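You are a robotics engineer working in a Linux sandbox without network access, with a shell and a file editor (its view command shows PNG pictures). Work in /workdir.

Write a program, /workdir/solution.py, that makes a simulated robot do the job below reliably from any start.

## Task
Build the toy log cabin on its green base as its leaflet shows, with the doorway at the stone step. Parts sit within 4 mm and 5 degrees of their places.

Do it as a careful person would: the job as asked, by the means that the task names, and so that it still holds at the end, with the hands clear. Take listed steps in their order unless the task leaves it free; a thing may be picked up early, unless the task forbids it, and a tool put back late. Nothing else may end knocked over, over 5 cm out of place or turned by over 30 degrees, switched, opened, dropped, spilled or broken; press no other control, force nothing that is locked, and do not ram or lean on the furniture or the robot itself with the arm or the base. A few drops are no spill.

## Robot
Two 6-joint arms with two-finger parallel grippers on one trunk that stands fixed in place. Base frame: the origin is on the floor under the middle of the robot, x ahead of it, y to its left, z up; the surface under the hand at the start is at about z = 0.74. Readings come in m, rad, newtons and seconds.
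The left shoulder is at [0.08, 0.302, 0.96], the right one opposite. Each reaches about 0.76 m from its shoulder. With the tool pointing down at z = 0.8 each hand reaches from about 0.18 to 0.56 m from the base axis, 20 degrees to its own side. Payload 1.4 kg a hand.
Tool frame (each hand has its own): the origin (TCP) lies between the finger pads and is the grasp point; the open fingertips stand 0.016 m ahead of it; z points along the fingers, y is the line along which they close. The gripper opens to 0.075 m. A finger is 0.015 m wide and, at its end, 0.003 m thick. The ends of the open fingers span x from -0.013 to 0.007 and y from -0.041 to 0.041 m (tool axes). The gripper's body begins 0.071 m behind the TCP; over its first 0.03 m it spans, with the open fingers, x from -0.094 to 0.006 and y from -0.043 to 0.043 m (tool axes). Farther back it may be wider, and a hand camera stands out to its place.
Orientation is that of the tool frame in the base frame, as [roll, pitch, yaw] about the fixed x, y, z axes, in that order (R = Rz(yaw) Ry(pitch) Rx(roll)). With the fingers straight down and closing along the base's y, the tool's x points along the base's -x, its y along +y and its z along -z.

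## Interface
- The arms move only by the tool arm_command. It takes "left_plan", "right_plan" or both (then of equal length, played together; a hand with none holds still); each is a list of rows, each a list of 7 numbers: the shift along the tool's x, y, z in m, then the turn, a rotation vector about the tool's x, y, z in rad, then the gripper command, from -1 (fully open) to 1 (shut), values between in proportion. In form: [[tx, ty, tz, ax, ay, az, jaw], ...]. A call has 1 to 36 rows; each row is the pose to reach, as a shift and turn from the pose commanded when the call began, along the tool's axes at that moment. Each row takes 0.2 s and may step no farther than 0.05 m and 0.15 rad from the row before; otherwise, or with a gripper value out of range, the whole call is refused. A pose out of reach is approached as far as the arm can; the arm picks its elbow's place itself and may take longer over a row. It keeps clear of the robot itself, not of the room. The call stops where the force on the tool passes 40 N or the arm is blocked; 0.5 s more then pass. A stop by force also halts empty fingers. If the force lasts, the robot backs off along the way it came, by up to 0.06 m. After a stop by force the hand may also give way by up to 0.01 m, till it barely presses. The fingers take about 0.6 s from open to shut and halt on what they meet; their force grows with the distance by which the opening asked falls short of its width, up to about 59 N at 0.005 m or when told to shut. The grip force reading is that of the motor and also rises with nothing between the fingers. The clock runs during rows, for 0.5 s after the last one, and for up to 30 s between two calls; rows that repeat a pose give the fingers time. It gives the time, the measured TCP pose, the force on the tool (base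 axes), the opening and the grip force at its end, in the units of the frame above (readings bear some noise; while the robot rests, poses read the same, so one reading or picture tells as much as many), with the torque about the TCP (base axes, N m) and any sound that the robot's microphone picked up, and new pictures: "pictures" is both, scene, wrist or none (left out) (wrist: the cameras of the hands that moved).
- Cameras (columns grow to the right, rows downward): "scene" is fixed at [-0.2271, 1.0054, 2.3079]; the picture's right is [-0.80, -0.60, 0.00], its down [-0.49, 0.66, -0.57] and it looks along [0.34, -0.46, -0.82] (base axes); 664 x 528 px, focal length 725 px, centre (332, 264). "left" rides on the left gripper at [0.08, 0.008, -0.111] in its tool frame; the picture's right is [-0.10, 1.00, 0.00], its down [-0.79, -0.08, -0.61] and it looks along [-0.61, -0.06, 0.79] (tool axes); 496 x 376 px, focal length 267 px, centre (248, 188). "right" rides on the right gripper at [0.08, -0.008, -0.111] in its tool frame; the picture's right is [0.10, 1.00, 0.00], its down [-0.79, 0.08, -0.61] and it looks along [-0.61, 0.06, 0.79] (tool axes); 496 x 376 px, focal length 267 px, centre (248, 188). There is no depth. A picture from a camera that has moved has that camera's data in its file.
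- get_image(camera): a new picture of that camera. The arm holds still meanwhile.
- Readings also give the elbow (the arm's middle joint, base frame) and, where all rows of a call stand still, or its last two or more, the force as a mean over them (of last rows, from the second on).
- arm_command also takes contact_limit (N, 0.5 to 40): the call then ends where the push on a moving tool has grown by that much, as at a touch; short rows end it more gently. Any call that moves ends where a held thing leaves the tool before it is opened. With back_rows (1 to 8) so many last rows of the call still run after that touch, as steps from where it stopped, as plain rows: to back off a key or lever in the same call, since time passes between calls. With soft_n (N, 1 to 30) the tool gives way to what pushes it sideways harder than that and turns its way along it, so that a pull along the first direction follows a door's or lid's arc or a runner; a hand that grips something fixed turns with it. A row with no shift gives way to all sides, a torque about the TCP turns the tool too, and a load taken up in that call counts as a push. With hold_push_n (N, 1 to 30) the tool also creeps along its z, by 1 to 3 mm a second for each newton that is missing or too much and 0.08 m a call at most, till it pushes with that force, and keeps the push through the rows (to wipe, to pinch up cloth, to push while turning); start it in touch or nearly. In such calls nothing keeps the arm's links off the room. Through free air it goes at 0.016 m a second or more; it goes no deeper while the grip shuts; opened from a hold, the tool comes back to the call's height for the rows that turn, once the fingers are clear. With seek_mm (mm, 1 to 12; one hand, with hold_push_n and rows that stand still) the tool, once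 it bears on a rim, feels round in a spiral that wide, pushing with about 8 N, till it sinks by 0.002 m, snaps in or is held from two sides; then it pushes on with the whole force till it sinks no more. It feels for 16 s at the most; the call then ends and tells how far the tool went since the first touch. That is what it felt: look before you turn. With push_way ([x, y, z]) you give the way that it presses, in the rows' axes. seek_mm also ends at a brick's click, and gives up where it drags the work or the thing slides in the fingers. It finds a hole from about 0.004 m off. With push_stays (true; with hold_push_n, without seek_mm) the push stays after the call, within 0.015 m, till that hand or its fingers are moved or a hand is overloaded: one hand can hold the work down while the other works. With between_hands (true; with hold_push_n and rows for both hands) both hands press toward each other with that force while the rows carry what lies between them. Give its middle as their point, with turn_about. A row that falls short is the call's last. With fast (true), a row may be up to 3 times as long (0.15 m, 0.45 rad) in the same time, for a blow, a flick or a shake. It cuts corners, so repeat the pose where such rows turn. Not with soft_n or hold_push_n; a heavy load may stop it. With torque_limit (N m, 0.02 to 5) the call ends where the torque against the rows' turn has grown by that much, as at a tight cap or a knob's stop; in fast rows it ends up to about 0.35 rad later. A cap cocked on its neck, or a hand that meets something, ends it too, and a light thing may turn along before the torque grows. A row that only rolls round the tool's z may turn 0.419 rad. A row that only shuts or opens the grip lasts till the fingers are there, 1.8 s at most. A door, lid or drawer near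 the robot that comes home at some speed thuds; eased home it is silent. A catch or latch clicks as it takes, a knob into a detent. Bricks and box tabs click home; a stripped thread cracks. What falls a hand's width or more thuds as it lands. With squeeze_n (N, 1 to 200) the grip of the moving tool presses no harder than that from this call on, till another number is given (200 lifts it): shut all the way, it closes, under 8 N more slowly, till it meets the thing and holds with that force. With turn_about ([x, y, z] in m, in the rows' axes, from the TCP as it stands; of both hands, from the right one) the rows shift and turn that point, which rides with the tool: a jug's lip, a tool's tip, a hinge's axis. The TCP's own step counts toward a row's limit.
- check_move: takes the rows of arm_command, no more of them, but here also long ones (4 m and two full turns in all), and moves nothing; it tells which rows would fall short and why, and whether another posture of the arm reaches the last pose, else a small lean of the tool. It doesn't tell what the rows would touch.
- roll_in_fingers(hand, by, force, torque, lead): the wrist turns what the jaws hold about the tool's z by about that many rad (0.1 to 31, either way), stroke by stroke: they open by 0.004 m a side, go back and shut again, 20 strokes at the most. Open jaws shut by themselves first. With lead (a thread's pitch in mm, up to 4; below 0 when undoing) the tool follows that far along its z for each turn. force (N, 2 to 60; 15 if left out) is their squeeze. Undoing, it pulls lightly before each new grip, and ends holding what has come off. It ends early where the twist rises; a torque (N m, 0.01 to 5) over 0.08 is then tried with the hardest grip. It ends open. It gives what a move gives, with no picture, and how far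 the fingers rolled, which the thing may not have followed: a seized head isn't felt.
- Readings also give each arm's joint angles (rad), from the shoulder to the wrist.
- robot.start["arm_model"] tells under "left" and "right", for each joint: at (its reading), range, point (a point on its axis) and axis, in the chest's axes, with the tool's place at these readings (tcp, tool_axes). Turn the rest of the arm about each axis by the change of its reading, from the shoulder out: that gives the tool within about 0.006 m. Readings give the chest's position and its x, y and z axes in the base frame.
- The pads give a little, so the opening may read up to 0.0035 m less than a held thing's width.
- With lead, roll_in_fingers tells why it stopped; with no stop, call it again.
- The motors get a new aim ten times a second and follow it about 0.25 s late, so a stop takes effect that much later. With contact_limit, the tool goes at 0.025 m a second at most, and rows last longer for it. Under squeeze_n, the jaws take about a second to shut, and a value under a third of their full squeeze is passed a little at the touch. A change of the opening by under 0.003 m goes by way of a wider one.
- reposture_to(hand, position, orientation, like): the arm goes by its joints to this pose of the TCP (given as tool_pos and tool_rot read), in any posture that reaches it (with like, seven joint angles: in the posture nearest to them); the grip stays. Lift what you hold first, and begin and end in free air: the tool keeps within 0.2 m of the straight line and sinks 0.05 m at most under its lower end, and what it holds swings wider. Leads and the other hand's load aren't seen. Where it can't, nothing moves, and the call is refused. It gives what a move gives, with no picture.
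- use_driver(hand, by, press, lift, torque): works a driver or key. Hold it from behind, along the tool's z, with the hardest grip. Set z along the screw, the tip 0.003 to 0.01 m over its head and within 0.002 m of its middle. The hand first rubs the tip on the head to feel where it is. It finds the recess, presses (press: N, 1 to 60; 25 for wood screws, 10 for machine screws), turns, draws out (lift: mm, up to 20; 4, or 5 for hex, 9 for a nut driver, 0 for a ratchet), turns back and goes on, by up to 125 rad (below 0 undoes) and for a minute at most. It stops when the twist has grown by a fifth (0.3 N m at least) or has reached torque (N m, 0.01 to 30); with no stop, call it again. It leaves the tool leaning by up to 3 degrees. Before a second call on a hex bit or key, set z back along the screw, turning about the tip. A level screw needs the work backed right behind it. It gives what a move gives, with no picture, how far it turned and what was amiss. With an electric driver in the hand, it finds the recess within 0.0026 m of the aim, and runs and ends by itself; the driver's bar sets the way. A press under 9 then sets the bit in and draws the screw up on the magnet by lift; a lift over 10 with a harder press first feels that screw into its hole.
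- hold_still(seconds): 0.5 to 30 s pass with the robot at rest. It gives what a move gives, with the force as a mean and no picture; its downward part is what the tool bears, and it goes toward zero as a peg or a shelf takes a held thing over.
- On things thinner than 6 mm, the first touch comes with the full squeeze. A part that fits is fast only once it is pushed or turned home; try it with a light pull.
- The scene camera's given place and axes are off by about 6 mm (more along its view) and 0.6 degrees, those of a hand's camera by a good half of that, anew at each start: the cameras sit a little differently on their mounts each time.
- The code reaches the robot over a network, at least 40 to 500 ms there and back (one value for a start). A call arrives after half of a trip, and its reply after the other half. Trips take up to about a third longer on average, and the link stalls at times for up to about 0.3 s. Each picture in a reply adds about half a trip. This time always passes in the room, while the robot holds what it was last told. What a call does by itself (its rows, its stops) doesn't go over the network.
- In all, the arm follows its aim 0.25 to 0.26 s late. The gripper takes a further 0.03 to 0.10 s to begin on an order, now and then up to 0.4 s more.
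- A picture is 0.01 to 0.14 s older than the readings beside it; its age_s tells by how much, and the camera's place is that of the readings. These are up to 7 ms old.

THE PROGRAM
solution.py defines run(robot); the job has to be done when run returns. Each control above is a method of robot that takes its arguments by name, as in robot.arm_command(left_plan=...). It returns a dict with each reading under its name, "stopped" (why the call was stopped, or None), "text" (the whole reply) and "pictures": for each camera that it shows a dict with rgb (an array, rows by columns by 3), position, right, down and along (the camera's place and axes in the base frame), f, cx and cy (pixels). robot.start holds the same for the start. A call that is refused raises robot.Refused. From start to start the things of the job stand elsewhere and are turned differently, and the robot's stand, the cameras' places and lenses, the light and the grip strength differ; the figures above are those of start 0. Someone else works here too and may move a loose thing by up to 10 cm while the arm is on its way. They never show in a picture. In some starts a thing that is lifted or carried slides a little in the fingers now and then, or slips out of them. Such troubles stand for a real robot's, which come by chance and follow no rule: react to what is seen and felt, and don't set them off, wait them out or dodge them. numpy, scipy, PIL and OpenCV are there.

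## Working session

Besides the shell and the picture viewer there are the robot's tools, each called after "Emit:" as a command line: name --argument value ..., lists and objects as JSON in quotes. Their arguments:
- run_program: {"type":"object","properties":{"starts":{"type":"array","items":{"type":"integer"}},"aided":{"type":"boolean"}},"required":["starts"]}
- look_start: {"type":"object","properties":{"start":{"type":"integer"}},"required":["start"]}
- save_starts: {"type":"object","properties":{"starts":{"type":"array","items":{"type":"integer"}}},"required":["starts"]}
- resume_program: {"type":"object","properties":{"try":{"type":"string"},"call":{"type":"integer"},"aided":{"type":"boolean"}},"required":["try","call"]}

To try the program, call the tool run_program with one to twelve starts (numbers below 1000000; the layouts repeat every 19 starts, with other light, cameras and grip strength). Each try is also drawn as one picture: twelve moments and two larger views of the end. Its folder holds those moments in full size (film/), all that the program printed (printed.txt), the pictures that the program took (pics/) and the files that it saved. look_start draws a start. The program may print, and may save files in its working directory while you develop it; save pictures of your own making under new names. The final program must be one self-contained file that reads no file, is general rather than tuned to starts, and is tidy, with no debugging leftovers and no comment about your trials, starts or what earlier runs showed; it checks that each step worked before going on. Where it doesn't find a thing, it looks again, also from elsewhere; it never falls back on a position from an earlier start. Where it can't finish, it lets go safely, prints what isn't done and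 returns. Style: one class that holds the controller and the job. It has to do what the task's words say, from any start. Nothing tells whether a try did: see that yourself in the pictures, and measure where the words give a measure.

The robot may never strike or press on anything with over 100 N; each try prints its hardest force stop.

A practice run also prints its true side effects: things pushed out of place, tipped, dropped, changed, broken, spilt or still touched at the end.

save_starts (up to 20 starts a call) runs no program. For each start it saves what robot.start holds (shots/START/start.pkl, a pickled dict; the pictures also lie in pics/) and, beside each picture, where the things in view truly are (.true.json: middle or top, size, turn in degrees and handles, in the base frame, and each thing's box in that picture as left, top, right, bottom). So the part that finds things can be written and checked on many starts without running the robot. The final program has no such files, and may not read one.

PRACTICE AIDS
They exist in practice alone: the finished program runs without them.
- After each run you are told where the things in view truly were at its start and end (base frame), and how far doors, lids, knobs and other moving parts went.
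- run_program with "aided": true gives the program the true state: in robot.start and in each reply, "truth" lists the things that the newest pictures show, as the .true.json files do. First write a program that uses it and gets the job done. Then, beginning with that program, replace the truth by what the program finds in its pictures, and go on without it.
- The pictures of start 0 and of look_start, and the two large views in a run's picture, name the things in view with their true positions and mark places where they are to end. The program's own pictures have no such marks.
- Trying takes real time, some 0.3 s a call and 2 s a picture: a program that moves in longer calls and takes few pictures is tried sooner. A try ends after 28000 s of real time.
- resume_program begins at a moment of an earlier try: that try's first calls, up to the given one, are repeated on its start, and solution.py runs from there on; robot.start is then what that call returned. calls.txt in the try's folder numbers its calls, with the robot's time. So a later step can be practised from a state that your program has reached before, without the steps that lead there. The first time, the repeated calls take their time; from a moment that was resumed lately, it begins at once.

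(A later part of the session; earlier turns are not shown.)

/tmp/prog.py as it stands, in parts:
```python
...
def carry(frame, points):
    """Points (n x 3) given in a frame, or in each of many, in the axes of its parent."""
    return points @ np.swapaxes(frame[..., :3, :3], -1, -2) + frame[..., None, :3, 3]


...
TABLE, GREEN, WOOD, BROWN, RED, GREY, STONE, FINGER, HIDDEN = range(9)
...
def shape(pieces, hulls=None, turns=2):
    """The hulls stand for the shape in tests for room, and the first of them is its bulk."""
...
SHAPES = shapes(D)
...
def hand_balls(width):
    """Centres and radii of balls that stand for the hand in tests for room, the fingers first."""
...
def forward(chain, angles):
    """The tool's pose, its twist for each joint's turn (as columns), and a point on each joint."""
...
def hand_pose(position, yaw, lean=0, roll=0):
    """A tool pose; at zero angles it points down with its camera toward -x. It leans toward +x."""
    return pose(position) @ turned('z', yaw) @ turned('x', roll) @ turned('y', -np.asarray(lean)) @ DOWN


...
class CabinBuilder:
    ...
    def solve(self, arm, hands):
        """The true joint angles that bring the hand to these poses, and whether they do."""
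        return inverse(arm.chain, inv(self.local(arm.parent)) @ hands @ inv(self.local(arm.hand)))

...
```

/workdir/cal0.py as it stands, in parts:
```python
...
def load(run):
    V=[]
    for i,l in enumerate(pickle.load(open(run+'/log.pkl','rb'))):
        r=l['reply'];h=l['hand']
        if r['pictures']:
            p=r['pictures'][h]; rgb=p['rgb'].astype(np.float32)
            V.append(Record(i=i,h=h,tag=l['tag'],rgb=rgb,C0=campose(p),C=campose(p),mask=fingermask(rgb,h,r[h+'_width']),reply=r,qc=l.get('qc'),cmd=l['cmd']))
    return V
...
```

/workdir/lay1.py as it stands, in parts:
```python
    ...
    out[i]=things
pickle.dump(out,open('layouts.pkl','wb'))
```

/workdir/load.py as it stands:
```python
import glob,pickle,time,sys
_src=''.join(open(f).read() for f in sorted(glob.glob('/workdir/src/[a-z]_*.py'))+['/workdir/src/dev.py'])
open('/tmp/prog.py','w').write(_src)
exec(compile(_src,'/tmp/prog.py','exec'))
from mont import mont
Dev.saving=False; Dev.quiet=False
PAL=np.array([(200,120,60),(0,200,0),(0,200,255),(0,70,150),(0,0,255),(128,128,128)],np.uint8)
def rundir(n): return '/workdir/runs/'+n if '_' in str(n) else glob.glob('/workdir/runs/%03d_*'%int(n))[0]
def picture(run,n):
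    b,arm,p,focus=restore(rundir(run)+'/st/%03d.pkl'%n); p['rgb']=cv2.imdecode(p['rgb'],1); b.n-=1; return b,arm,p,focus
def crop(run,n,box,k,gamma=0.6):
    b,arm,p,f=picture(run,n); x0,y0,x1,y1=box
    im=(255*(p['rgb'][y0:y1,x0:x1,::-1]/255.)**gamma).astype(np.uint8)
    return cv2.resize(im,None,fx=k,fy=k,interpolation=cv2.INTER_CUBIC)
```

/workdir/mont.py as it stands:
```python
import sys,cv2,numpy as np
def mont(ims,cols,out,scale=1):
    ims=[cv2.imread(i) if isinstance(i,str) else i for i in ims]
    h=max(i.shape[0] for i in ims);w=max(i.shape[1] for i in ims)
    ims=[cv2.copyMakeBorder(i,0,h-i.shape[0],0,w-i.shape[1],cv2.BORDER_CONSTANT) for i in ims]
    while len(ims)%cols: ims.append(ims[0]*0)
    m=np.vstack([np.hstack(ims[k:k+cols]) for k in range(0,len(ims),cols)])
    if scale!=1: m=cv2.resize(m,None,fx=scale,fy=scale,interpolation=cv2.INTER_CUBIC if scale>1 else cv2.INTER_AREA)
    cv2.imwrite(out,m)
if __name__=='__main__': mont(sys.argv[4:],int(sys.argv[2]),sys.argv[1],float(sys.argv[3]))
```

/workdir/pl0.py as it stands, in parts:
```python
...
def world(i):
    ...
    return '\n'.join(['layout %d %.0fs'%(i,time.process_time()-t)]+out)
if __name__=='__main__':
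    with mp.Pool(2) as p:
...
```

View /workdir/runs/012_start5/film.png

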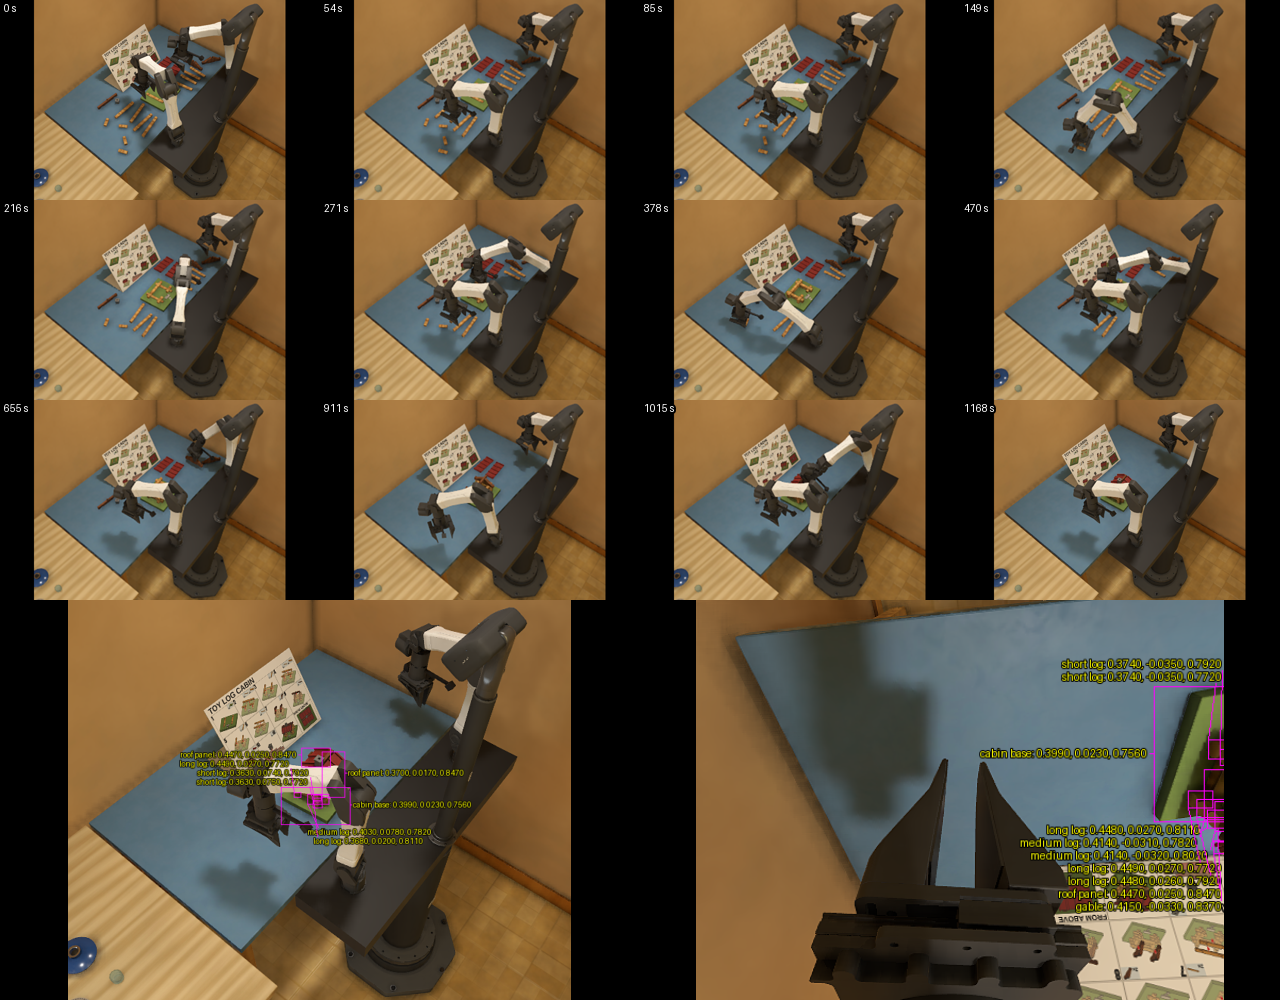

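```bash
cd /workdir; grep -v -E ' (fit|seen|refit) ' runs/012_start5/log.txt | sed -n 1,140p | cut -c1-170
```

```text
c0 p0 travel 1 111
c1 p0 drive 8 [-1 -1  1 -1  1 -1] [-2.2 -6.9 -0.1  2.4  6.9  1.4] 
c1 p0 travel 27 -9
c2 p0 drive 11 [-1 -1  1 -1  1 -1] [-10.5 -11.8  -0.8  14.6   3.8  -4.5] 
c2 p0 travel 1 110
c3 p0 drive 14 [ 1  1 -1 -1  1  1] [  5.    0.8   2.3 -16.1  -4.    1.4] 
c3 p1 base 0.06
c3 p1 new roof panel 0.97 0.95 0
c3 p1 travel 1 122
c4 p1 drive 13 [-1  1 -1  1 -1 -1] [ 1.8 -2.4  3.1 -2.2 -3.4 -0.2] 
c4 p2 travel 1 121
c5 p2 drive 18 [ 1 -1  1 -1  1  1] [-6.7  0.5  4.8 -4.9 -4.  -6.2] 
c5 p3 new long log 0.99 0.97 0
c5 p3 travel 1 111
c6 p3 drive 13 [-1 -1  1  1 -1 -1] [-1.8 -3.5 -6.3 15.4  5.1  8.8] 
c6 p3 travel 27 -11
c7 p3 drive 18 [ 1  1  1 -1 -1 -1] [ 11.1  26.2 -24.3  17.2  -1.9  -1.2] 
c7 p4 travel 1 143
c8 p4 drive 18 [ 1 -1  1 -1  1  1] [-4.1 -7.  -8.5  2.8  0.2 -5.1] 
c8 p5 survey 294 2
c8 p5 travel 1 122
c9 p5 drive 15 [-1 -1  1  1 -1  1] [ -8.1 -13.2   8.8 -15.4 -13.1  -7.1] 
c9 p6 new medium log 0.99 0.95 0
c9 p6 new medium log 0.99 0.98 0
c9 p6 survey 303 4
c9 p6 travel 1 65
c10 p6 drive 9 [-1  1 -1 -1  1 -1] [-0.5  1.4 -9.  -2.7 -2.8  1.3] 
c10 p7 new roof panel 0.95 0.99 0
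c10 p7 new gable 0.92 0.93 0
c10 p7 new gable 0.95 0.99 0
c10 p7 survey 195 7
c10 p7 travel 27 -9
c11 p7 drive 11 [-1 -1  1 -1 -1 -1] [-2.  -2.3  2.2 -7.1 -7.4  4.9] 
c11 p7 travel 1 110
c12 p7 drive 6 [ 1  1 -1 -1  1  1] [ -5.   -3.7   4.   -5.   -2.6 -14.2] 
c12 p8 new long log 0.99 0.98 0
c12 p8 new short log 0.99 0.98 0
c12 p8 new short log 0.99 0.99 0
c12 p8 new short log 0.99 0.99 0
c12 p8 new short log 0.98 1.0 0
c12 p8 survey 211 12
c12 p8 travel 1 23
c13 p8 drive 6 [-1  1  1  1 -1 -1] [-0.2 -6.2  4.9 -0.9 -1.5  9.1] 
c13 p9 new long log 0.99 0.96 0
c13 p9 new long log 0.99 0.98 0
c13 p9 survey 151 14
c13 p9 travel 1 25
c14 p9 drive 6 [ 1 -1  1 -1  1 -1] [ 0.4 -3.3  2.3  0.6 -1.7  1.3] 
c14 p9 travel 27 -10
c15 p9 drive 6 [ 1 -1  1 -1  1  1] [ -1.  -16.5   5.    5.6  -7.1  -4.5] 
c15 p10 survey 173 14
c15 p10 travel 1 74
c16 p10 drive 9 [-1  1  1  1  1  1] [-3.   0.9  5.9 -7.9 -3.1 -8.5] 
c16 p11 new medium log 0.97 0.84 0
c16 p11 survey 126 15
c16 p11 travel 1 74
c17 p11 drive 19 [ 1  1 -1  1 -1 -1] [-1.8 -2.   0.7 -2.7  1.6  0.7] 
c17 p12 new medium log 0.98 0.99 0
c17 p12 survey 76 16
c17 p12 travel 27 -9
c18 p12 drive 18 [-1  1  1 -1  1  1] [-4.7  5.4 -1.4  8.9 -3.  -9.2] 
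c18 p12 travel 1 76
c19 p12 drive 10 [ 1  1 -1 -1  1  1] [  6.1   8.  -16.    3.    1.3   1.1] 
c19 p13 new ridge beam 0.96 1.0 0
c19 p13 new chimney 0.87 0.92 0
c19 p13 survey 25 18
c19 p13 room 0.84 [0.615, -0.035] 0 [-0.58, 0.615]
c19 p13 plan long log left 0.4 [0.495, 0.276] (-12, 0, 0, 10, 0) direct
c19 p13 travel 1 84
c20 p13 drive 13 [ 1  1  1 -1  1  1] [-0.3  3.6  6.6 -4.1  0.4 -1.2] 
c20 p14 miss [-1.1  0.4 -1.2  0.1 -0.3  0. ] [-0.2  0.1 -0.2  0.  -0.1  0. ]
c20 p14 miss [ 3.9  0.3 28.1  0.1 -0.3  0. ] [ 1.6  0.2 18.8  0.1 -0.1  0. ]
c21 p14 drive 6 [ 0  1  0 -1  1  0] [-0.  -4.2  0.  -3.3 -0.6 -0. ] 
c21 p14 miss [ 0.3  0.9  1.2  0.8  0.1 -0.1] [ 0.1  0.4  0.8  0.4  0.  -0. ]
c21 p14 miss [ 0.3  0.9  1.2  0.8  0.1 -0.1] [ 0.1  0.4  0.8  0.4  0.  -0. ]
c22 p14 gripped 19.7 of 21.0
c23 p14 drive 5 [ 0 -1 -1  1  0  0] [-0.   2.3 -4.4  8.1 -0.   0. ] 
c23 p15 travel 1 28
c24 p15 drive 28 [ 1  1  1 -1 -1 -1] [ 5.6  2.1 16.5  9.2 -1.3  3.1] 
c24 p16 miss [ 6.9  5.8 -4.8  0.9 -1.7  0.2] [11.6 10.2 -2.4  0.5 -2.6  0.4]
c24 p16 miss [ 6.9  5.8 -4.8  0.9 -1.7  0.2] [11.6 10.2 -2.4  0.5 -2.6  0.4]
c25 p16 drive 4 [ 0  1  0 -1 -1  1] [-0.  -3.   0.   1.8 -3.9 -1.8] 
c25 p16 miss [-0.5  0.9 -1.1  0.1 -0.  -0.1] [-0.3  1.7 -0.5  0.1 -0.2 -0.3]
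c26 p16 drive 2 [ 0  0  0  0  1 -1] [-0.  -0.  -0.   0.  -4.6  1.8] 
c26 p16 miss [-0.5  0.6 -1.2  0.  -0.1  0.2] [-0.2  1.4 -0.6  0.  -0.2  0.4]
c27 p16 drive 2 [0 0 0 0 1 0] [-0.   0.   0.   0.  -3.8 -0. ] 
c27 p16 miss [-0.4  0.5 -1.3  0.  -0.1  0.2] [-0.1  1.2 -0.6  0.  -0.2  0.4]
c28 p16 drive 1 [0 0 0 0 0 0] [-0.  0. -0. -0. -0.  0.] 
c28 p17 miss [ 0.2 -0.2 -1.1 -0.2 -0.1  0.1] [ 0.7  0.1 -0.5 -0.  -0.3  0.3]
c29 p17 drive 4 [0 1 0 0 0 0] [ 0.  -4.6  0.  -0.   0.   0. ] 
c30 p17 drive 2 [0 1 0 0 0 0] [ 0.  -6.1 -0.  -0.  -0.  -0. ] 
c31 p17 drive 1 [0 0 0 0 0 0] [-0. -0. -0.  0.  0.  0.] 
c31 p18 lower True [-0.9 -0.4  1.4  0.   0.4 -0.2]
c33 p18 drive 5 [-1 -1 -1  1  0 -1] [-1.3 -1.9 -8.8 -1.5  0.   0.1] 
c33 p19 seated long log [-0.5  0.1 -0.2 -0.1 -0.2  0.3] [-0.367, -0.078] 0.97
c33 p19 plan short log left 0.4 [0.29, 0.504] (0, 0, 90, 0, 0) direct
c33 p19 travel 27 7
c34 p19 drive 28 [-1  1  1 -1  1 -1] [-6.7  1.9  3.4 -2.8  0.5 -8.3] 
c34 p20 miss [-0.1 -0.3 -0.6  0.1  0.5 -0.3] [-0.  -0.1 -0.1  0.   0.2 -0.1]
c34 p20 miss [ 0.2 -0.4 29.2  0.1  0.5 -0.3] [ 0.1 -0.2 19.4  0.1  0.2 -0.1]
c35 p20 drive 6 [ 0  1  0 -1  0  1] [ 0.  -0.9  0.   6.3 -0.   6.3] 
c35 p20 miss [ 0.2  2.3 -0.  -1.6  0.9  0.6] [ 0.1  1.1 -0.  -0.8  0.3  0.3]
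c36 p20 drive 2 [ 0  0  0 -1  0 -1] [ 0.  -0.  -0.  10.8 -0.  14.1] 
c36 p20 miss [ 0.3  2.4  0.  -1.6  0.9  0.5] [ 0.1  1.2  0.  -0.8  0.3  0.3]
c37 p20 drive 2 [ 0  0  0 -1  0 -1] [ 0.   0.  -0.  -6.1 -0.  -0.4] 
c37 p20 miss [-0.6 -1.8  0.1 -0.7  0.7  0. ] [-0.2 -0.9  0.1 -0.4  0.3  0. ]
c37 p20 miss [-0.6 -1.8  0.1 -0.7  0.7  0. ] [-0.2 -0.9  0.1 -0.4  0.3  0. ]
c38 p20 gripped 53.6 of 54.0
c39 p20 drive 6 [ 1 -1 -1  1  0  1] [ 1.5  4.4 -1.1 -5.5 -0.  -0.2] 
c39 p21 travel 27 4
c40 p21 drive 18 [ 1  1  1 -1  1  1] [ -0.2  11.2 -16.1  -1.   -1.9  -8.1] 
c40 p22 miss [ 0.9  1.6 -9.5  0.4  0.7  0.7] [-2.4 -2.7 -4.7 -0.3  0.9  0.5]
c40 p22 miss [ 0.9  1.6 -9.5  0.4  0.7  0.7] [-2.4 -2.7 -4.7 -0.3  0.9  0.5]
c41 p22 drive 4 [ 0  1  0 -1  0  1] [-0.  -4.1  0.  -3.8 -0.   1.9] 
c41 p22 miss [ 0.6  0.5 -0.8 -0.1  1.1  0.1] [ 0.5  0.3 -0.4 -0.1  0.6  0.1]
c42 p22 drive 1 [0 0 0 0 0 0] [-0.  0. -0.  0. -0. -0.] 
c42 p23 miss [ 0.5  0.2 -0.3  0.2  1.2 -0. ] [ 0.6  0.1 -0.1  0.1  0.6 -0. ]
c43 p23 drive 4 [0 1 0 0 0 0] [ 0.  -3.5  0.  -0.   0.   0. ] 
c44 p23 drive 2 [0 1 0 0 0 0] [ 0.  -7.4 -0.  -0.  -0.  -0. ] 
c45 p23 drive 1 [0 0 0 0 0 0] [ 0. -0. -0.  0.  0.  0.] 
c45 p24 lower True [ 0.5  1.1  1.4 -0.1 -1.8 -0.1]
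c47 p24 drive 5 [-1 -1 -1  1  0 -1] [-0.1 -4.5  1.1 -2.   0.  -4.3] 
c47 p25 seated short log [ 0.8  0.9  0.6 -0.7 -0.  -0.2] [0.6] 0.98
c47 p25 plan short log left 0.4 [0.331, 0.442] (0, 0, 90, 0, 0) direct
c47 p25 travel 1 23
c48 p25 drive 17 [-1  1  1 -1 -1 -1] [-5.8  7.   3.  -9.9 -6.5 -0.8] 
c48 p26 miss [-1.3  1.3 -0.9 -0.9 -0.6  0.2] [-0.2  0.3 -0.1 -0.3 -0.2  0.1]
c48 p26 miss [-1.6  1.7 28.9 -0.9 -0.6  0.2] [-0.6  0.9 19.3 -0.4 -0.3  0.1]
c49 p26 drive 6 [ 0  1  0 -1  1 -1] [ 0.  -8.1  0.  -3.7 -7.  -3. ] 
c49 p26 miss [ 1.4  1.2  1.9 -0.4 -0.8 -0.1] [ 0.6  0.6  1.2 -0.2 -0.3 -0.1]
c50 p26 drive 2 [ 0  0  1 -1  1  1] [0.  0.  3.  0.1 0.5 0.7] 
c50 p26 miss [-0.9 -0.5 -0.5 -0.1 -0.9  0.3] [-0.4 -0.3 -0.3 -0.  -0.3  0.2]
c50 p26 miss [-0.9 -0.5 -0.5 -0.1 -0.9  0.3] [-0.4 -0.3 -0.3 -0.  -0.3  0.2]
c51 p26 gripped 53.7 of 54.0
c52 p26 drive 5 [ 1 -1 -1  1  0  1] [ 0.8  0.3 -2.4  3.5 -0.   0.3] 
c52 p27 travel 1 23
c53 p27 drive 19 [ 1  1  1 -1 -1  1] [11.2  5.7 -1.8  3.7 -6.4 -0.1] 
c53 p28 miss [ 2.3 -7.3 -7.7 -0.8  0.5  1. ] [ -0.  -11.5  -3.9  -0.5   0.6   0.7]
c53 p28 miss [ 2.3 -7.3 -7.7 -0.8  0.5  1. ] [ -0.  -11.5  -3.9  -0.5   0.6   0.7]
c54 p28 drive 4 [ 0  1  0 -1  1  1] [ 0.   2.   0.   3.7  3.5 -1.9] 
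```

```bash
cd /workdir; cat > top1.py <<'E'
from load import *
LAY=pickle.load(open('layouts.pkl','rb'))
def top(i,S=440):
    im=np.full((int(.82*S),int(1.4*S),3),(230,220,200),np.uint8)
    px=lambda P:np.c_[(0.7-P[:,1])*S,(0.92-P[:,0])*S].astype(np.int32)
    cv2.fillConvexPoly(im,px(np.array([[.17,.44],[.17,-.44],[0,-.44],[0,.44]])),(90,90,90))
    for s in (1,-1):
        for r in (.5,.6,.7): cv2.circle(im,tuple(px(np.array([[.08,.302*s]]))[0].tolist()),int(r*S),(200,190,170),1)
    for k,T in LAY[i]:
        for p in SHAPES[k].pieces:
            col={GREEN:(80,180,80),WOOD:(60,160,220),BROWN:(30,70,130),RED:(40,40,200),GREY:(90,90,90),STONE:(160,160,160),HIDDEN:(250,250,250)}[p.colour]
            h=cv2.convexHull(px(carry(T,p.corners))); cv2.fillConvexPoly(im,h,col)
            if p.colour==RED: cv2.polylines(im,[h],True,(0,0,90),1)
    cv2.putText(im,str(i),(10,30),0,1,(0,0,0),2); cv2.rectangle(im,(0,0),im.shape[1::-1],(0,0,0))
    return im
if __name__=='__main__':
    mont([top(int(a)) for a in sys.argv[1:]],3,'v/top.png',1)
E
python3 top1.py 1 3 4 6 8 11 12 15 16
```

```text
(no output)
```

View /workdir/v/top.png

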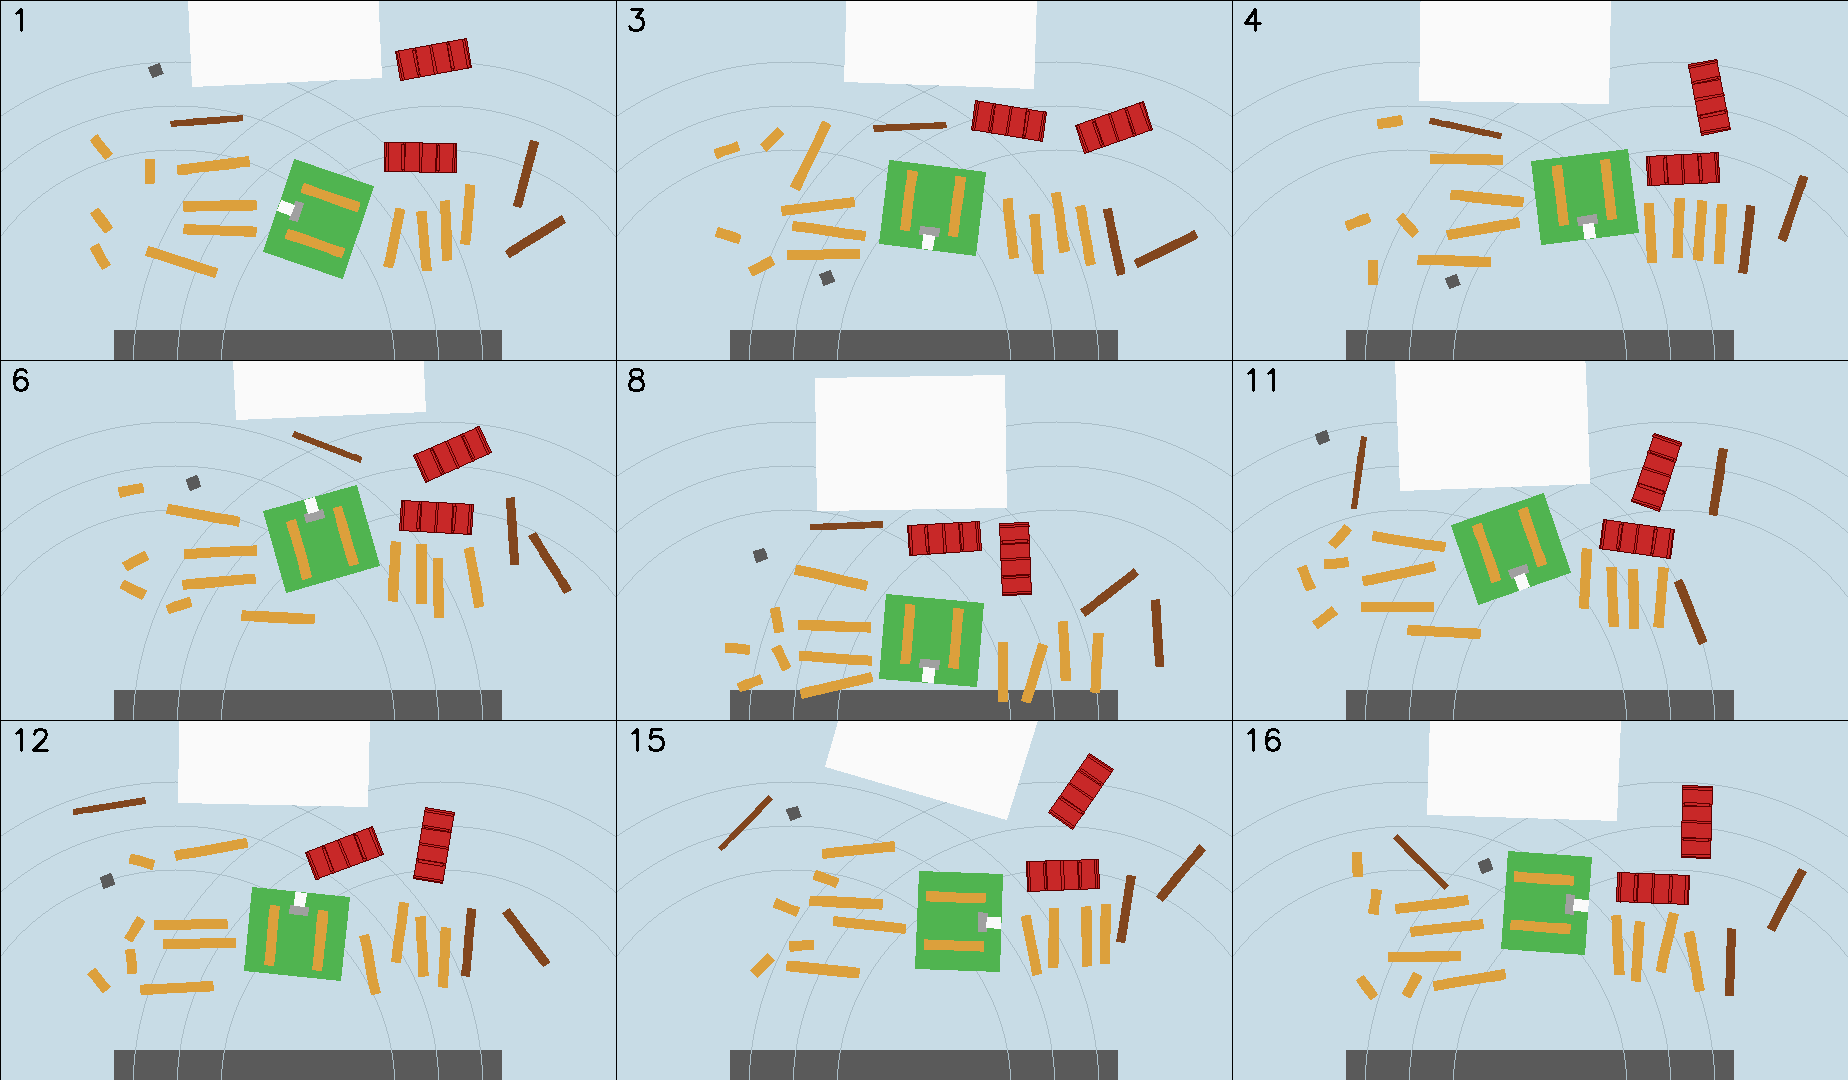

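```bash
cd /workdir; cat > d1.py <<'E'
from pl0 import *
b=world(1); arm=b.arms[0]
print(arm.chain.limits.T.round(2).tolist())
P=forward(arm.chain,np.array([0,0.7,1.4,.8,1.57,0.])); print(P[2].round(3).tolist(),P[0][:3,3].round(3).tolist())
for z in (0.752,0.765,0.86):
  for lean in (-40,-30,-20,-10,0,20,30,40,50,55,60,70):
    r=np.arange(0.05,0.8,0.005); h=hand_pose(np.c_[0.08+r,0.302+0*r,z+0*r],0,lean); q,ok=b.solve(arm,h)
    lo=carry(h[0],hand_balls(0.04)[:,:3])[:,2]-hand_balls(0.04)[:,3]-z
    print(z,lean,r[ok][[0,-1]].round(3).tolist() if ok.any() else None,'tips %.0f body %.0f'%(lo[hand_balls(0.04)[:,3]==0].min()*1e3,lo[hand_balls(0.04)[:,3]>0].min()*1e3))
E
python3 d1.py; ls shots/8/pics shots/4/pics; python3 -c "
from mont import mont
import glob
mont([glob.glob('shots/%d/pics/*scene.png'%i)[0] for i in (8,4,1,11)],2,'v/m.png',1)"
```

```text
[[-2.48, -1.44, 0.4, -1.44, 0.13, -1.96], [2.92, 1.96, 2.95, 1.44, 3.01, 1.96]]
[[0.06, 0.3, 0.919], [0.08, 0.3, 0.96], [0.25, 0.3, 1.162], [0.492, 0.3, 1.09], [0.548, 0.3, 1.028], [0.518, 0.3, 0.984]] [0.506, 0.3, 0.846]
0.752 -40 [0.05, 0.265] tips -18 body -11
0.752 -30 [0.05, 0.32] tips -19 body 8
0.752 -20 [0.05, 0.375] tips -20 body 27
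0.752 -10 [0.05, 0.425] tips -20 body 45
0.752 0 [0.065, 0.465] tips -19 body 61
0.752 20 [0.15, 0.55] tips -20 body 57
0.752 30 [0.19, 0.595] tips -19 body 39
0.752 40 [0.235, 0.635] tips -18 body 15
0.752 50 [0.265, 0.67] tips -16 body -9
0.752 55 [0.28, 0.685] tips -15 body -22
0.752 60 [0.325, 0.695] tips -14 body -34
0.752 70 [0.425, 0.715] tips -11 body -59
0.765 -40 [0.05, 0.26] tips -18 body -11
0.765 -30 [0.05, 0.315] tips -19 body 8
0.765 -20 [0.05, 0.37] tips -20 body 27
0.765 -10 [0.05, 0.425] tips -20 body 45
0.765 0 [0.06, 0.465] tips -19 body 61
0.765 20 [0.145, 0.55] tips -20 body 57
0.765 30 [0.19, 0.595] tips -19 body 39
0.765 40 [0.23, 0.635] tips -18 body 15
0.765 50 [0.27, 0.67] tips -16 body -9
0.765 55 [0.28, 0.685] tips -15 body -22
0.765 60 [0.305, 0.695] tips -14 body -34
0.765 70 [0.41, 0.72] tips -11 body -59
0.86 -40 [0.05, 0.195] tips -18 body -11
0.86 -30 [0.05, 0.255] tips -19 body 8
0.86 -20 [0.05, 0.32] tips -20 body 27
0.86 -10 [0.05, 0.385] tips -20 body 45
0.86 0 [0.05, 0.445] tips -19 body 61
0.86 20 [0.05, 0.535] tips -20 body 57
0.86 30 [0.055, 0.58] tips -19 body 39
0.86 40 [0.1, 0.62] tips -18 body 15
0.86 50 [0.225, 0.66] tips -16 body -9
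0.86 55 [0.255, 0.68] tips -15 body -22
0.86 60 [0.28, 0.695] tips -14 body -34
0.86 70 [0.32, 0.72] tips -11 body -59
shots/4/pics:
000_left.json
000_left.png
000_left.true.json
000_right.json
000_right.png
000_right.true.json
000_scene.json
000_scene.png
000_scene.true.json

shots/8/pics:
000_left.json
000_left.png
000_left.true.json
000_right.json
000_right.png
000_right.true.json
000_scene.json
000_scene.png
000_scene.true.json
```

View /workdir/v/m.png

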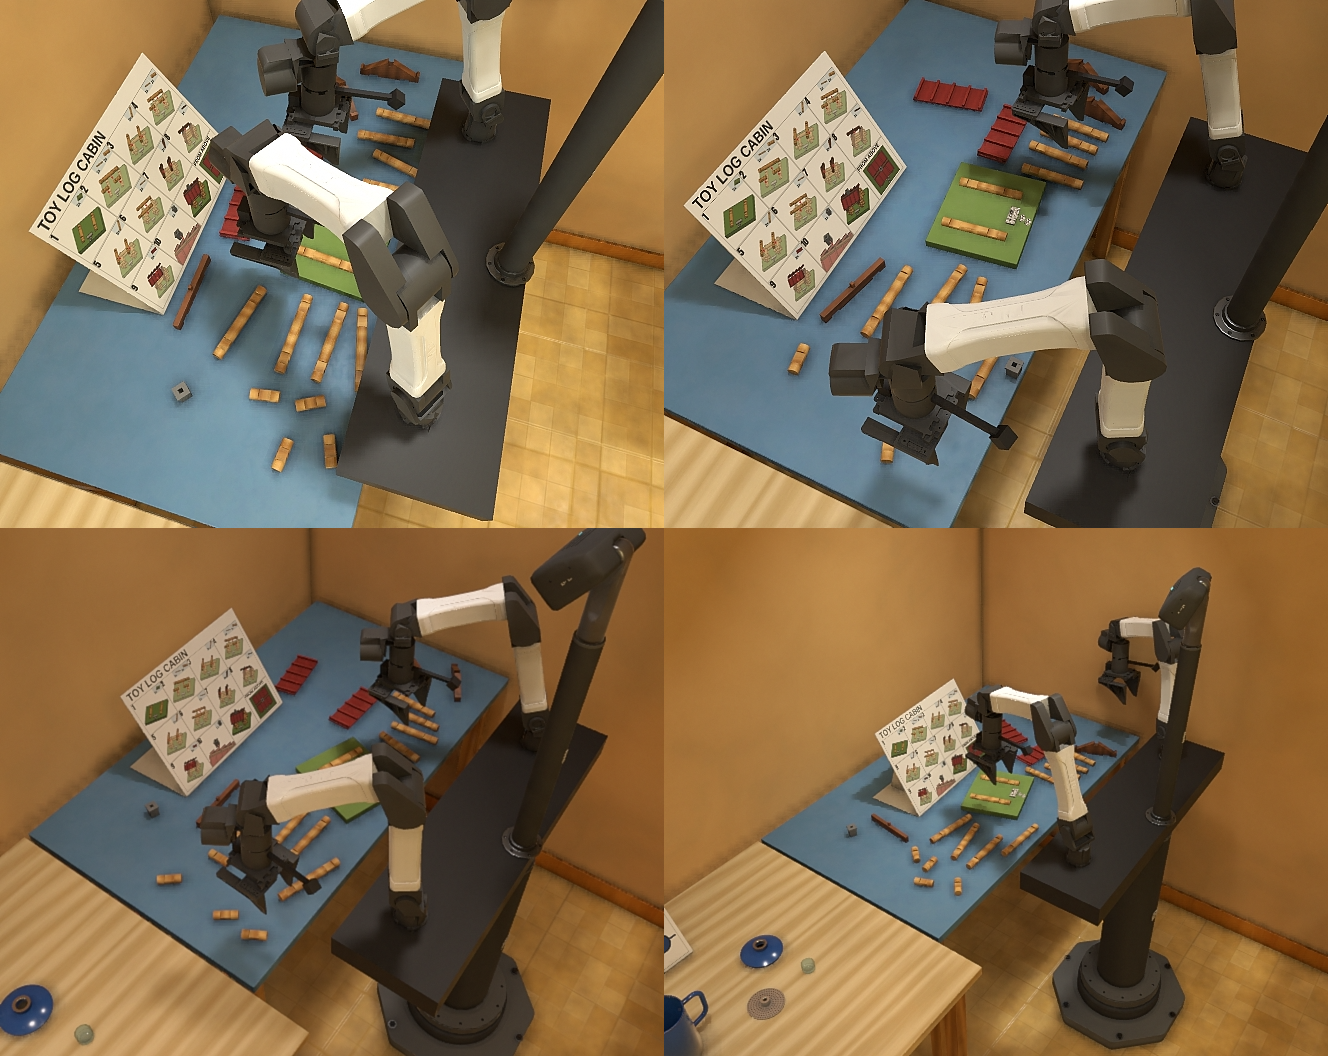

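```bash
cd /workdir; cat > d2.py <<'E'
import pickle,glob,re,collections
for f in sorted(glob.glob('runs/*/calls.pkl')):
    c=pickle.load(open(f,'rb')); seen=collections.Counter()
    for n,fn,kw,r in c:
        t=r['text'].split('\n')[0]
        key=re.sub(r'[-\d.]+','#',t)[:230]
        if not seen[key]: print(f[5:16],n,r['stopped'],'|',t[:300])
        seen[key]+=1
E
python3 d2.py; grep -E ' (fit|seated) ' runs/012_start5/log.txt | grep -B1 seated | grep -v '^--' | cut -c1-260 | tail -26
```

```text
008_start5/ 1 None | clock: 4.0
012_start3/ 1 None | clock: 3.5
012_start5/ 1 None | clock: 3.0
c110 p51 fit han:0.68 bas:0.78 lon:1.0 med:0.96 lon:0.92 sho:0.93 sho:0.98 med:0.91
c110 p51 seated long log [-0.6 -1.   0.6 -0.  -0.  -0. ] [0.514, 0.593] 0.92
c124 p57 fit han:0.74 bas:0.23 roo:0.95 lon:1.0 med:0.94 lon:0.94 sho:1.0 sho:0.96 sho:0.98 lon:0.95 lon:0.95 med:0.96
c124 p57 seated short log [-0.5 -1.6  1.5  0.6 -0.3 -0.1] [1.5] 0.98
c150 p65 fit han:0.71 bas:0.48 roo:0.93 lon:0.88 med:0.47 roo:0.86 lon:0.92 sho:0.82/0.06 sho:0.93 sho:0.92 sho:0.92 med:0.98 rid:0.9
c150 p65 seated short log [ 0.4  1.2  1.4  0.6  0.2 -0.2] [1.4] 0.92
c185 p77 fit han:0.7 bas:0.96 roo:1.0 lon:0.96 med:0.87 med:0.88 roo:0.98 lon:0.32 sho:1.0 sho:0.93 sho:0.09 sho:0.86 lon:0.96 med:1.0
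c185 p77 seated medium log [-1.7 -1.5  0.6 -0.  -0.4 -0.1] [-0.018, 0.574] 0.88
c207 p86 fit han:0.72 bas:0.55 roo:0.97 lon:0.98 med:0.8 med:0.88 roo:0.96 lon:0.63 sho:0.97/0.11 sho:1.0 sho:0.62 sho:0.95 med:0.89 med:0.86/0.05 chi:0.96/0.34
c207 p86 seated medium log [-0.7 -0.4  0.6 -0.  -0.5 -0.2] [0.11, 0.783] 0.89
c228 p95 fit han:0.6 bas:0.75 roo:1.0 lon:0.98 med:0.87 med:0.81 lon:0.58 sho:0.99 sho:0.99/0.05 sho:0.35 sho:0.92 lon:0.93 med:0.99 med:0.88
c228 p95 seated long log [ 0.  -2.3  1.1 -0.1 -0.3  0.2] [0.326, 0.876] 0.93
c244 p102 fit han:0.34 bas:0.82 lon:0.94 med:0.95 med:0.83 roo:0.98 lon:0.79 sho:1.0 sho:1.0 sho:0.58 sho:1.0 lon:0.98 lon:0.81 med:0.97 med:0.73
c244 p102 seated long log [-0.1 -1.8  0.9  0.1 -0.   0.4] [0.303, 0.399] 0.81
c262 p109 fit han:0.66 bas:0.97 roo:0.98 lon:0.9 med:0.97 med:0.75 roo:0.97 gab:0.79 lon:0.56 sho:1.0 sho:1.0 sho:0.27 sho:0.91 lon:0.98 lon:0.97 med:0.99 med:1.0 rid:0.92
c262 p109 seated gable [-1.2  0.   0.6  0.2 -0.   0.4] [0.145, 0.194] 0.79
c280 p117 fit han:0.7 bas:0.67 roo:0.96 lon:0.96 med:1.0 med:0.81 roo:0.95 gab:0.7 gab:0.7 lon:0.62 sho:0.91/0.06 sho:0.92 sho:0.83 sho:0.88 lon:0.93 lon:0.93 med:1.0 med:0.98 rid:0.98
c280 p117 seated gable [ 1.   0.4  0.7 -0.3  0.1  0.1] [0.12, 0.008] 0.7
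c346 p132 fit han:0.31 bas:0.76 roo:0.93 lon:0.99/0.12 med:1.0 med:0.94 roo:0.95 gab:0.55 gab:0.8 lon:0.98/0.07 sho:1.0 lon:0.98/0.04 lon:0.85 med:1.0 med:1.0 rid:0.9
c346 p132 seated ridge beam [-0.7  1.7  0.8  0.6 -0.   0.8] [-0.435, -0.375] 0.9
c376 p147 fit han:0.69 bas:0.82 roo:0.85 lon:1.0 med:1.0 med:1.0 roo:0.95 gab:0.86 gab:0.62 lon:1.0 lon:1.0 med:0.95 med:1.0/0.04 rid:0.4 chi:0.94/0.22
c376 p147 seated roof panel [-2.3  2.3  0.4 -0.3  0.4  0.4] [0.39, 0.217] 0.85
c409 p160 fit han:0.43 bas:0.94 roo:0.93 lon:1.0 med:0.77 med:0.54 roo:0.5 gab:0.58 gab:0.57 lon:1.0 sho:0.93 sho:0.92/0.07 sho:0.49 sho:0.86 lon:1.0 lon:0.64 med:0.85 med:0.82 rid:0.52 chi:0.86/0.14
c409 p160 seated roof panel [-2.5 -0.4  2.4 -1.6  0.4  0.3] [0.955, -0.424] 0.78
c461 p172 fit han:0.66 bas:0.9 roo:0.72 lon:1.0 med:1.0 roo:0.73 gab:0.77 gab:0.81 lon:1.0 sho:1.0 sho:1.0 sho:1.0 sho:1.0 lon:1.0 lon:1.0 med:1.0 rid:0.97 chi:0.96
c461 p172 seated chimney [ 0.4 -1.2  1.9  0.1  0.8  0. ] [0.6] 0.96
```

```bash
cd /workdir; grep -l -i "stopped" runs/*/printed.txt runs/*/calls.txt 2>/dev/null; grep -h -i "stop" runs/00[2-7]*/printed.txt | cut -c1-250 | head; cat exp_lib.py | head -60; sed -n 1,200p cal5.py | head -70
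```

```text
runs/003_start10/printed.txt
dict_keys(['stopped', 'text', 'clock', 'left_tool_pos', 'left_tool_rot', 'left_contact_force', 'left_moment', 'left_width', 'left_grasp_force', 'left_joint angles', 'left_elbow', 'right_tool_pos', 'right_tool_rot', 'right_contact_force', 'right_momen
{'stopped': None, 'text': 'left hand would fall short: row 1 (row 1: joint 4 at its end (1 is at the shoulder); short by 0.436 m and 0.0 rad; no clear posture reaches the last pose from here)', 'left hand would fall short': 'row 1 (row 1: joint 4 at 
import pickle, os
class Ex:
    def __init__(s,robot):
        s.r=robot; s.last=robot.start; s.n=0
        s.arm={h:Arm(robot.start,h) for h in ('left','right')} if 'arm_model' in robot.start else None
        [a.lim.__iadd__([.03,-.03]) for a in s.arm.values()]
        s.jaw={'left':-1,'right':-1}; s.log=[]
        s.cmd={h:s.T(h) for h in s.jaw}
    def T(s,h): return pose(rpy(s.last[h+'_tool_rot']),s.last[h+'_tool_pos'])
    def q(s,h): return np.array(s.last[h+'_joint angles'])[J]
    def go(s,h,G,pic=None,step=.04,hold=0,tag='',**kw):
        a=s.arm[h]; q0,_,_=a.ik(s.cmd[h],s.q(h)); q1,e1,e2=a.ik(G,q0)
        if e1>.001: print('unreachable',e1,e2,q1)
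        G=a.fk(q1); n=1
        while True:
            Ts=[a.fk(q0+(q1-q0)*k/n) for k in range(n+1)]
            if all(np.linalg.norm((inv(x)@y)[:3,3])<step and np.linalg.norm(logm((inv(x)@y)[:3,:3]))<.14 for x,y in zip(Ts,Ts[1:])): break
            n+=1
        Ds=[inv(s.cmd[h])@T for T in Ts[1:]]
        rows=[[*map(float,D[:3,3]),*map(float,logm(D[:3,:3])),s.jaw[h]] for D in Ds]
        rows+= [rows[-1]]*hold
        if pic: kw['pictures']=pic
        s.last=r=s.r.arm_command(**{h+'_plan':rows},**kw)
        s.cmd[h]=G
        M=s.T(h)
        print(tag,h,'t %.1f'%r['clock'],'err mm',((M[:3,3]-G[:3,3])*1000).round(1),'deg',np.degrees(logm(M[:3,:3]@G[:3,:3].T)).round(2),'F',r[h+'_contact_force'],'w',r[h+'_width'],r['stopped'])
        s.log.append(dict(tag=tag,hand=h,cmd=G,qc=q1,reply=dict(r)))
        return r
    def save(s): pickle.dump(s.log,open('log.pkl','wb'))
DOWN=np.diag([-1.,1,-1])
def tool(p,yaw=0,pitch=0,roll=0):
    return pose(rv([0,0,np.radians(yaw)])@rv([np.radians(roll),0,0])@rv([0,-np.radians(pitch),0])@DOWN,p)
def look(h,target,dist,yaw,pitch,roll=0,row=110):
    # tool pose for which the target shows at the given row of the hand camera
    T=tool([0,0,0],yaw,pitch,roll); sg=1 if h=='left' else -1
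    c=np.array([.08,.008*sg,-.111]); al=np.array([-.61,-.06*sg,.79]); dn=np.array([-.79,-.08*sg,-.61])
    d=al+dn*(row-188)/267; d/=np.linalg.norm(d)
    T[:3,3]=np.array(target)-T[:3,:3]@(c+d*dist)
    return T
def goq(e,h,qs,tag='',quiet=True,**kw):
    rows=[]
    for q in qs:
        D=inv(e.cmd[h])@e.arm[h].fk(q)
        rows.append([*map(float,D[:3,3]),*map(float,logm(D[:3,:3])),e.jaw[h]])
    e.last=r=e.r.arm_command(**{h+'_plan':rows},**kw)
    e.cmd[h]=e.arm[h].fk(qs[-1])
    e.log.append(dict(tag=tag,hand=h,cmd=e.cmd[h],qc=np.array(qs[-1]),reply=dict(r)))
    return r
from load import *
import multiprocessing as mp
data=sum((pickle.load(open(f,'rb')) for f in sys.argv[1:]),[])
P=dict(D); P.update(nz=5.0,sz=22.3,sink=0.1,ry=0.0,rz=0.0,gdz=0.,rdz=0.,cdz=0.)
try: P.update(pickle.load(open('P.pkl','rb')))
except Exception: pass
P0=dict(P)
FIX=('X','Y','ll','lm','ls','rl','fl','by')
names=[k for k in P if k not in FIX]
sig={k:1.0 for k in names}; sig.update(sink=0.1,gdz=0.2,rdz=0.2,cdz=0.2,ry=0.5,rz=0.3,fcy=3,fcx=2)
def seats(P):
    z=lambda k:P['sz']+k*(2*P['nz']-P['sink'])
    out=[]
    for k in (1,3):
        out+=[pose((0,40*MM,z(k)*MM))]+[pose((x*MM,-40*MM,z(k)*MM)) for x in both(55)]+[pose((x*MM,0,z(k+1)*MM))@turned('z',90) for x in both(55)]
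    out+=[pose((0,y*MM,z(5)*MM)) for y in (40,-40)]
    g=z(5)+P['nz']-P['gd']+P['gdz']
    out+=[pose((x*MM,0,g*MM))@turned('z',90) for x in both(55)]
    r=g+P['gf']-P['rd']+P['rdz']; out+=[pose((0,0,r*MM))]
    sl=np.arctan2(P['gh']-P['gz'],P['gx']-P['gs'])
    for s in (1,-1):
        out+=[pose((0,s*P['gx']*MM,(g+P['gz'])*MM))@turned('x',-s*sl/DEG)@pose((0,-s*(P['fw']+P['ry'])*MM,(P['rz']-P['fz0'])*MM))]
    return out+[pose((0,0,(r+P['rh']+P['cdz'])*MM))]
def nominal(b,P,S,T):
    if b['mode']=='seat': return T[b['seat']]@b['turn']
    if b['mode']=='loose': return level(b['place'],-S[b['kind']].low[2])
    if b['mode']=='base': return np.eye(4)
    return b['place']
PRI={'seat':spread(1.2,1.2,.12,.4,.15,1.2),'loose':spread(9,9,.1,.4,.1,9),'base':spread(.001,.001,.001,.001,.001,.001),'held':spread(3,3,3,3,3,3)}
def work(d):
    p=picture(d['run'],d['n'])[2]; view=make_view(p,d['cast'])
    bs=d['bodies']; n=len(bs)
    nom=np.array([nominal(b,P,S,T) for b in bs])
    dn=np.array([[twist_to(nom[i],nominal(b,Pk,Sk,Tk))/0.1 for Pk,Sk,Tk in PERT] for i,b in enumerate(bs)])  # n,K,6
    pri=np.array([PRI[b['mode']] if not(b['mode']=='seat' and b['kind']=='roof panel') else spread(3,.5,.15,.3,.2,.3) for b in bs])
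    x=np.array([twist_to(nom[i],b['place']) for i,b in enumerate(bs)]); x=np.clip(x,-3*pri,3*pri); cam=d['cam']
    solids=[hand_shape(round(d['width'],4))]+[S[b['kind']] for b in bs]
    for reach in (3,2,2):
        places=np.concatenate([d['hand'][None],inv(cam)@moved(nom,x)])
        e=visible_edges(view,solids,places); pix,sl=edge_motion(view,e,places); off,clear=find_edges(view,e,pix,reach)
        A=np.zeros((len(off),6+7*n)); 
        for i in range(n):
            m=e.body==i+1
            A[m,:6]=-sl[m]@adjoint(inv(places[i+1])); A[m,6+7*i:12+7*i]=sl[m]; A[m,12+7*i]=e.outward[m]
        W=np.diag(np.r_[spread(5,5,5,2,2,2),np.c_[pri,np.full(n,0.2)].ravel()]**-2); x0=np.r_[np.zeros(6),np.c_[x,np.zeros(n)].ravel()]
        r=off
        for _ in range(3):
            w=clear*(e.body>0)/(1+(2*r/reach)**2)**2; w=w/(1+np.bincount(e.body,w)[e.body]/200)/0.5**2
            H=A.T@(A*w[:,None])+W; g=A.T@(w*off)-W@x0; s=np.linalg.solve(H,g); r=off-A@s
        cam=moved(cam,s[:6]); x=x+s[6:].reshape(n,7)[:,:6]
    J=np.zeros((len(off),len(names)))
    for i,b in enumerate(bs):
        m=np.flatnonzero(e.body==i+1)
        if not len(m): continue
        E=S[b['kind']].edges; a,v=E[:,0],E[:,1]-E[:,0]; q=e.points[m]
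        t=np.clip(((q[:,None]-a)*v).sum(-1)/(v*v).sum(-1),0,1); k=norm(q[:,None]-a-t[...,None]*v,axis=-1).argmin(1); t=t[np.arange(len(m)),k][:,None]
        for j,(Pk,Sk,Tk) in enumerate(PERT):
            dE=(Sk[b['kind']].edges[k,:2]-E[k,:2])/0.1
            J[m,j]=((dE[:,0]*(1-t)+dE[:,1]*t)*sl[m,:3]).sum(1)+sl[m]@dn[i,j]
    B=A.T@(J*w[:,None]); Hs=J.T@(J*w[:,None])-B.T@np.linalg.solve(H,B); gs=J.T@(w*off)-B.T@np.linalg.solve(H,g)
    fat={}
    for i,b in enumerate(bs):
        if (e.body==i+1).sum()>80: fat.setdefault(b['kind'],[]).append(s[12+7*i])
    return Hs,gs,(w*r*r).sum(),w.sum(),cam,moved(nom,x),fat,[(b['seat'],xi) for b,xi in zip(bs,x) if b['mode']=='seat']
for it in range(3):
    S,T=shapes(P),seats(P); PERT=[]
    for k in names:
        Pk=dict(P); Pk[k]+=0.1; PERT.append((Pk,shapes(Pk),seats(Pk)))
    with mp.Pool(2) as pool: res=pool.map(work,data)
    H=sum(r[0] for r in res)/4+np.diag([sig[k]**-2 for k in names]); g=sum(r[1] for r in res)/4-np.array([(P[k]-P0[k])/sig[k]**2 for k in names])
```

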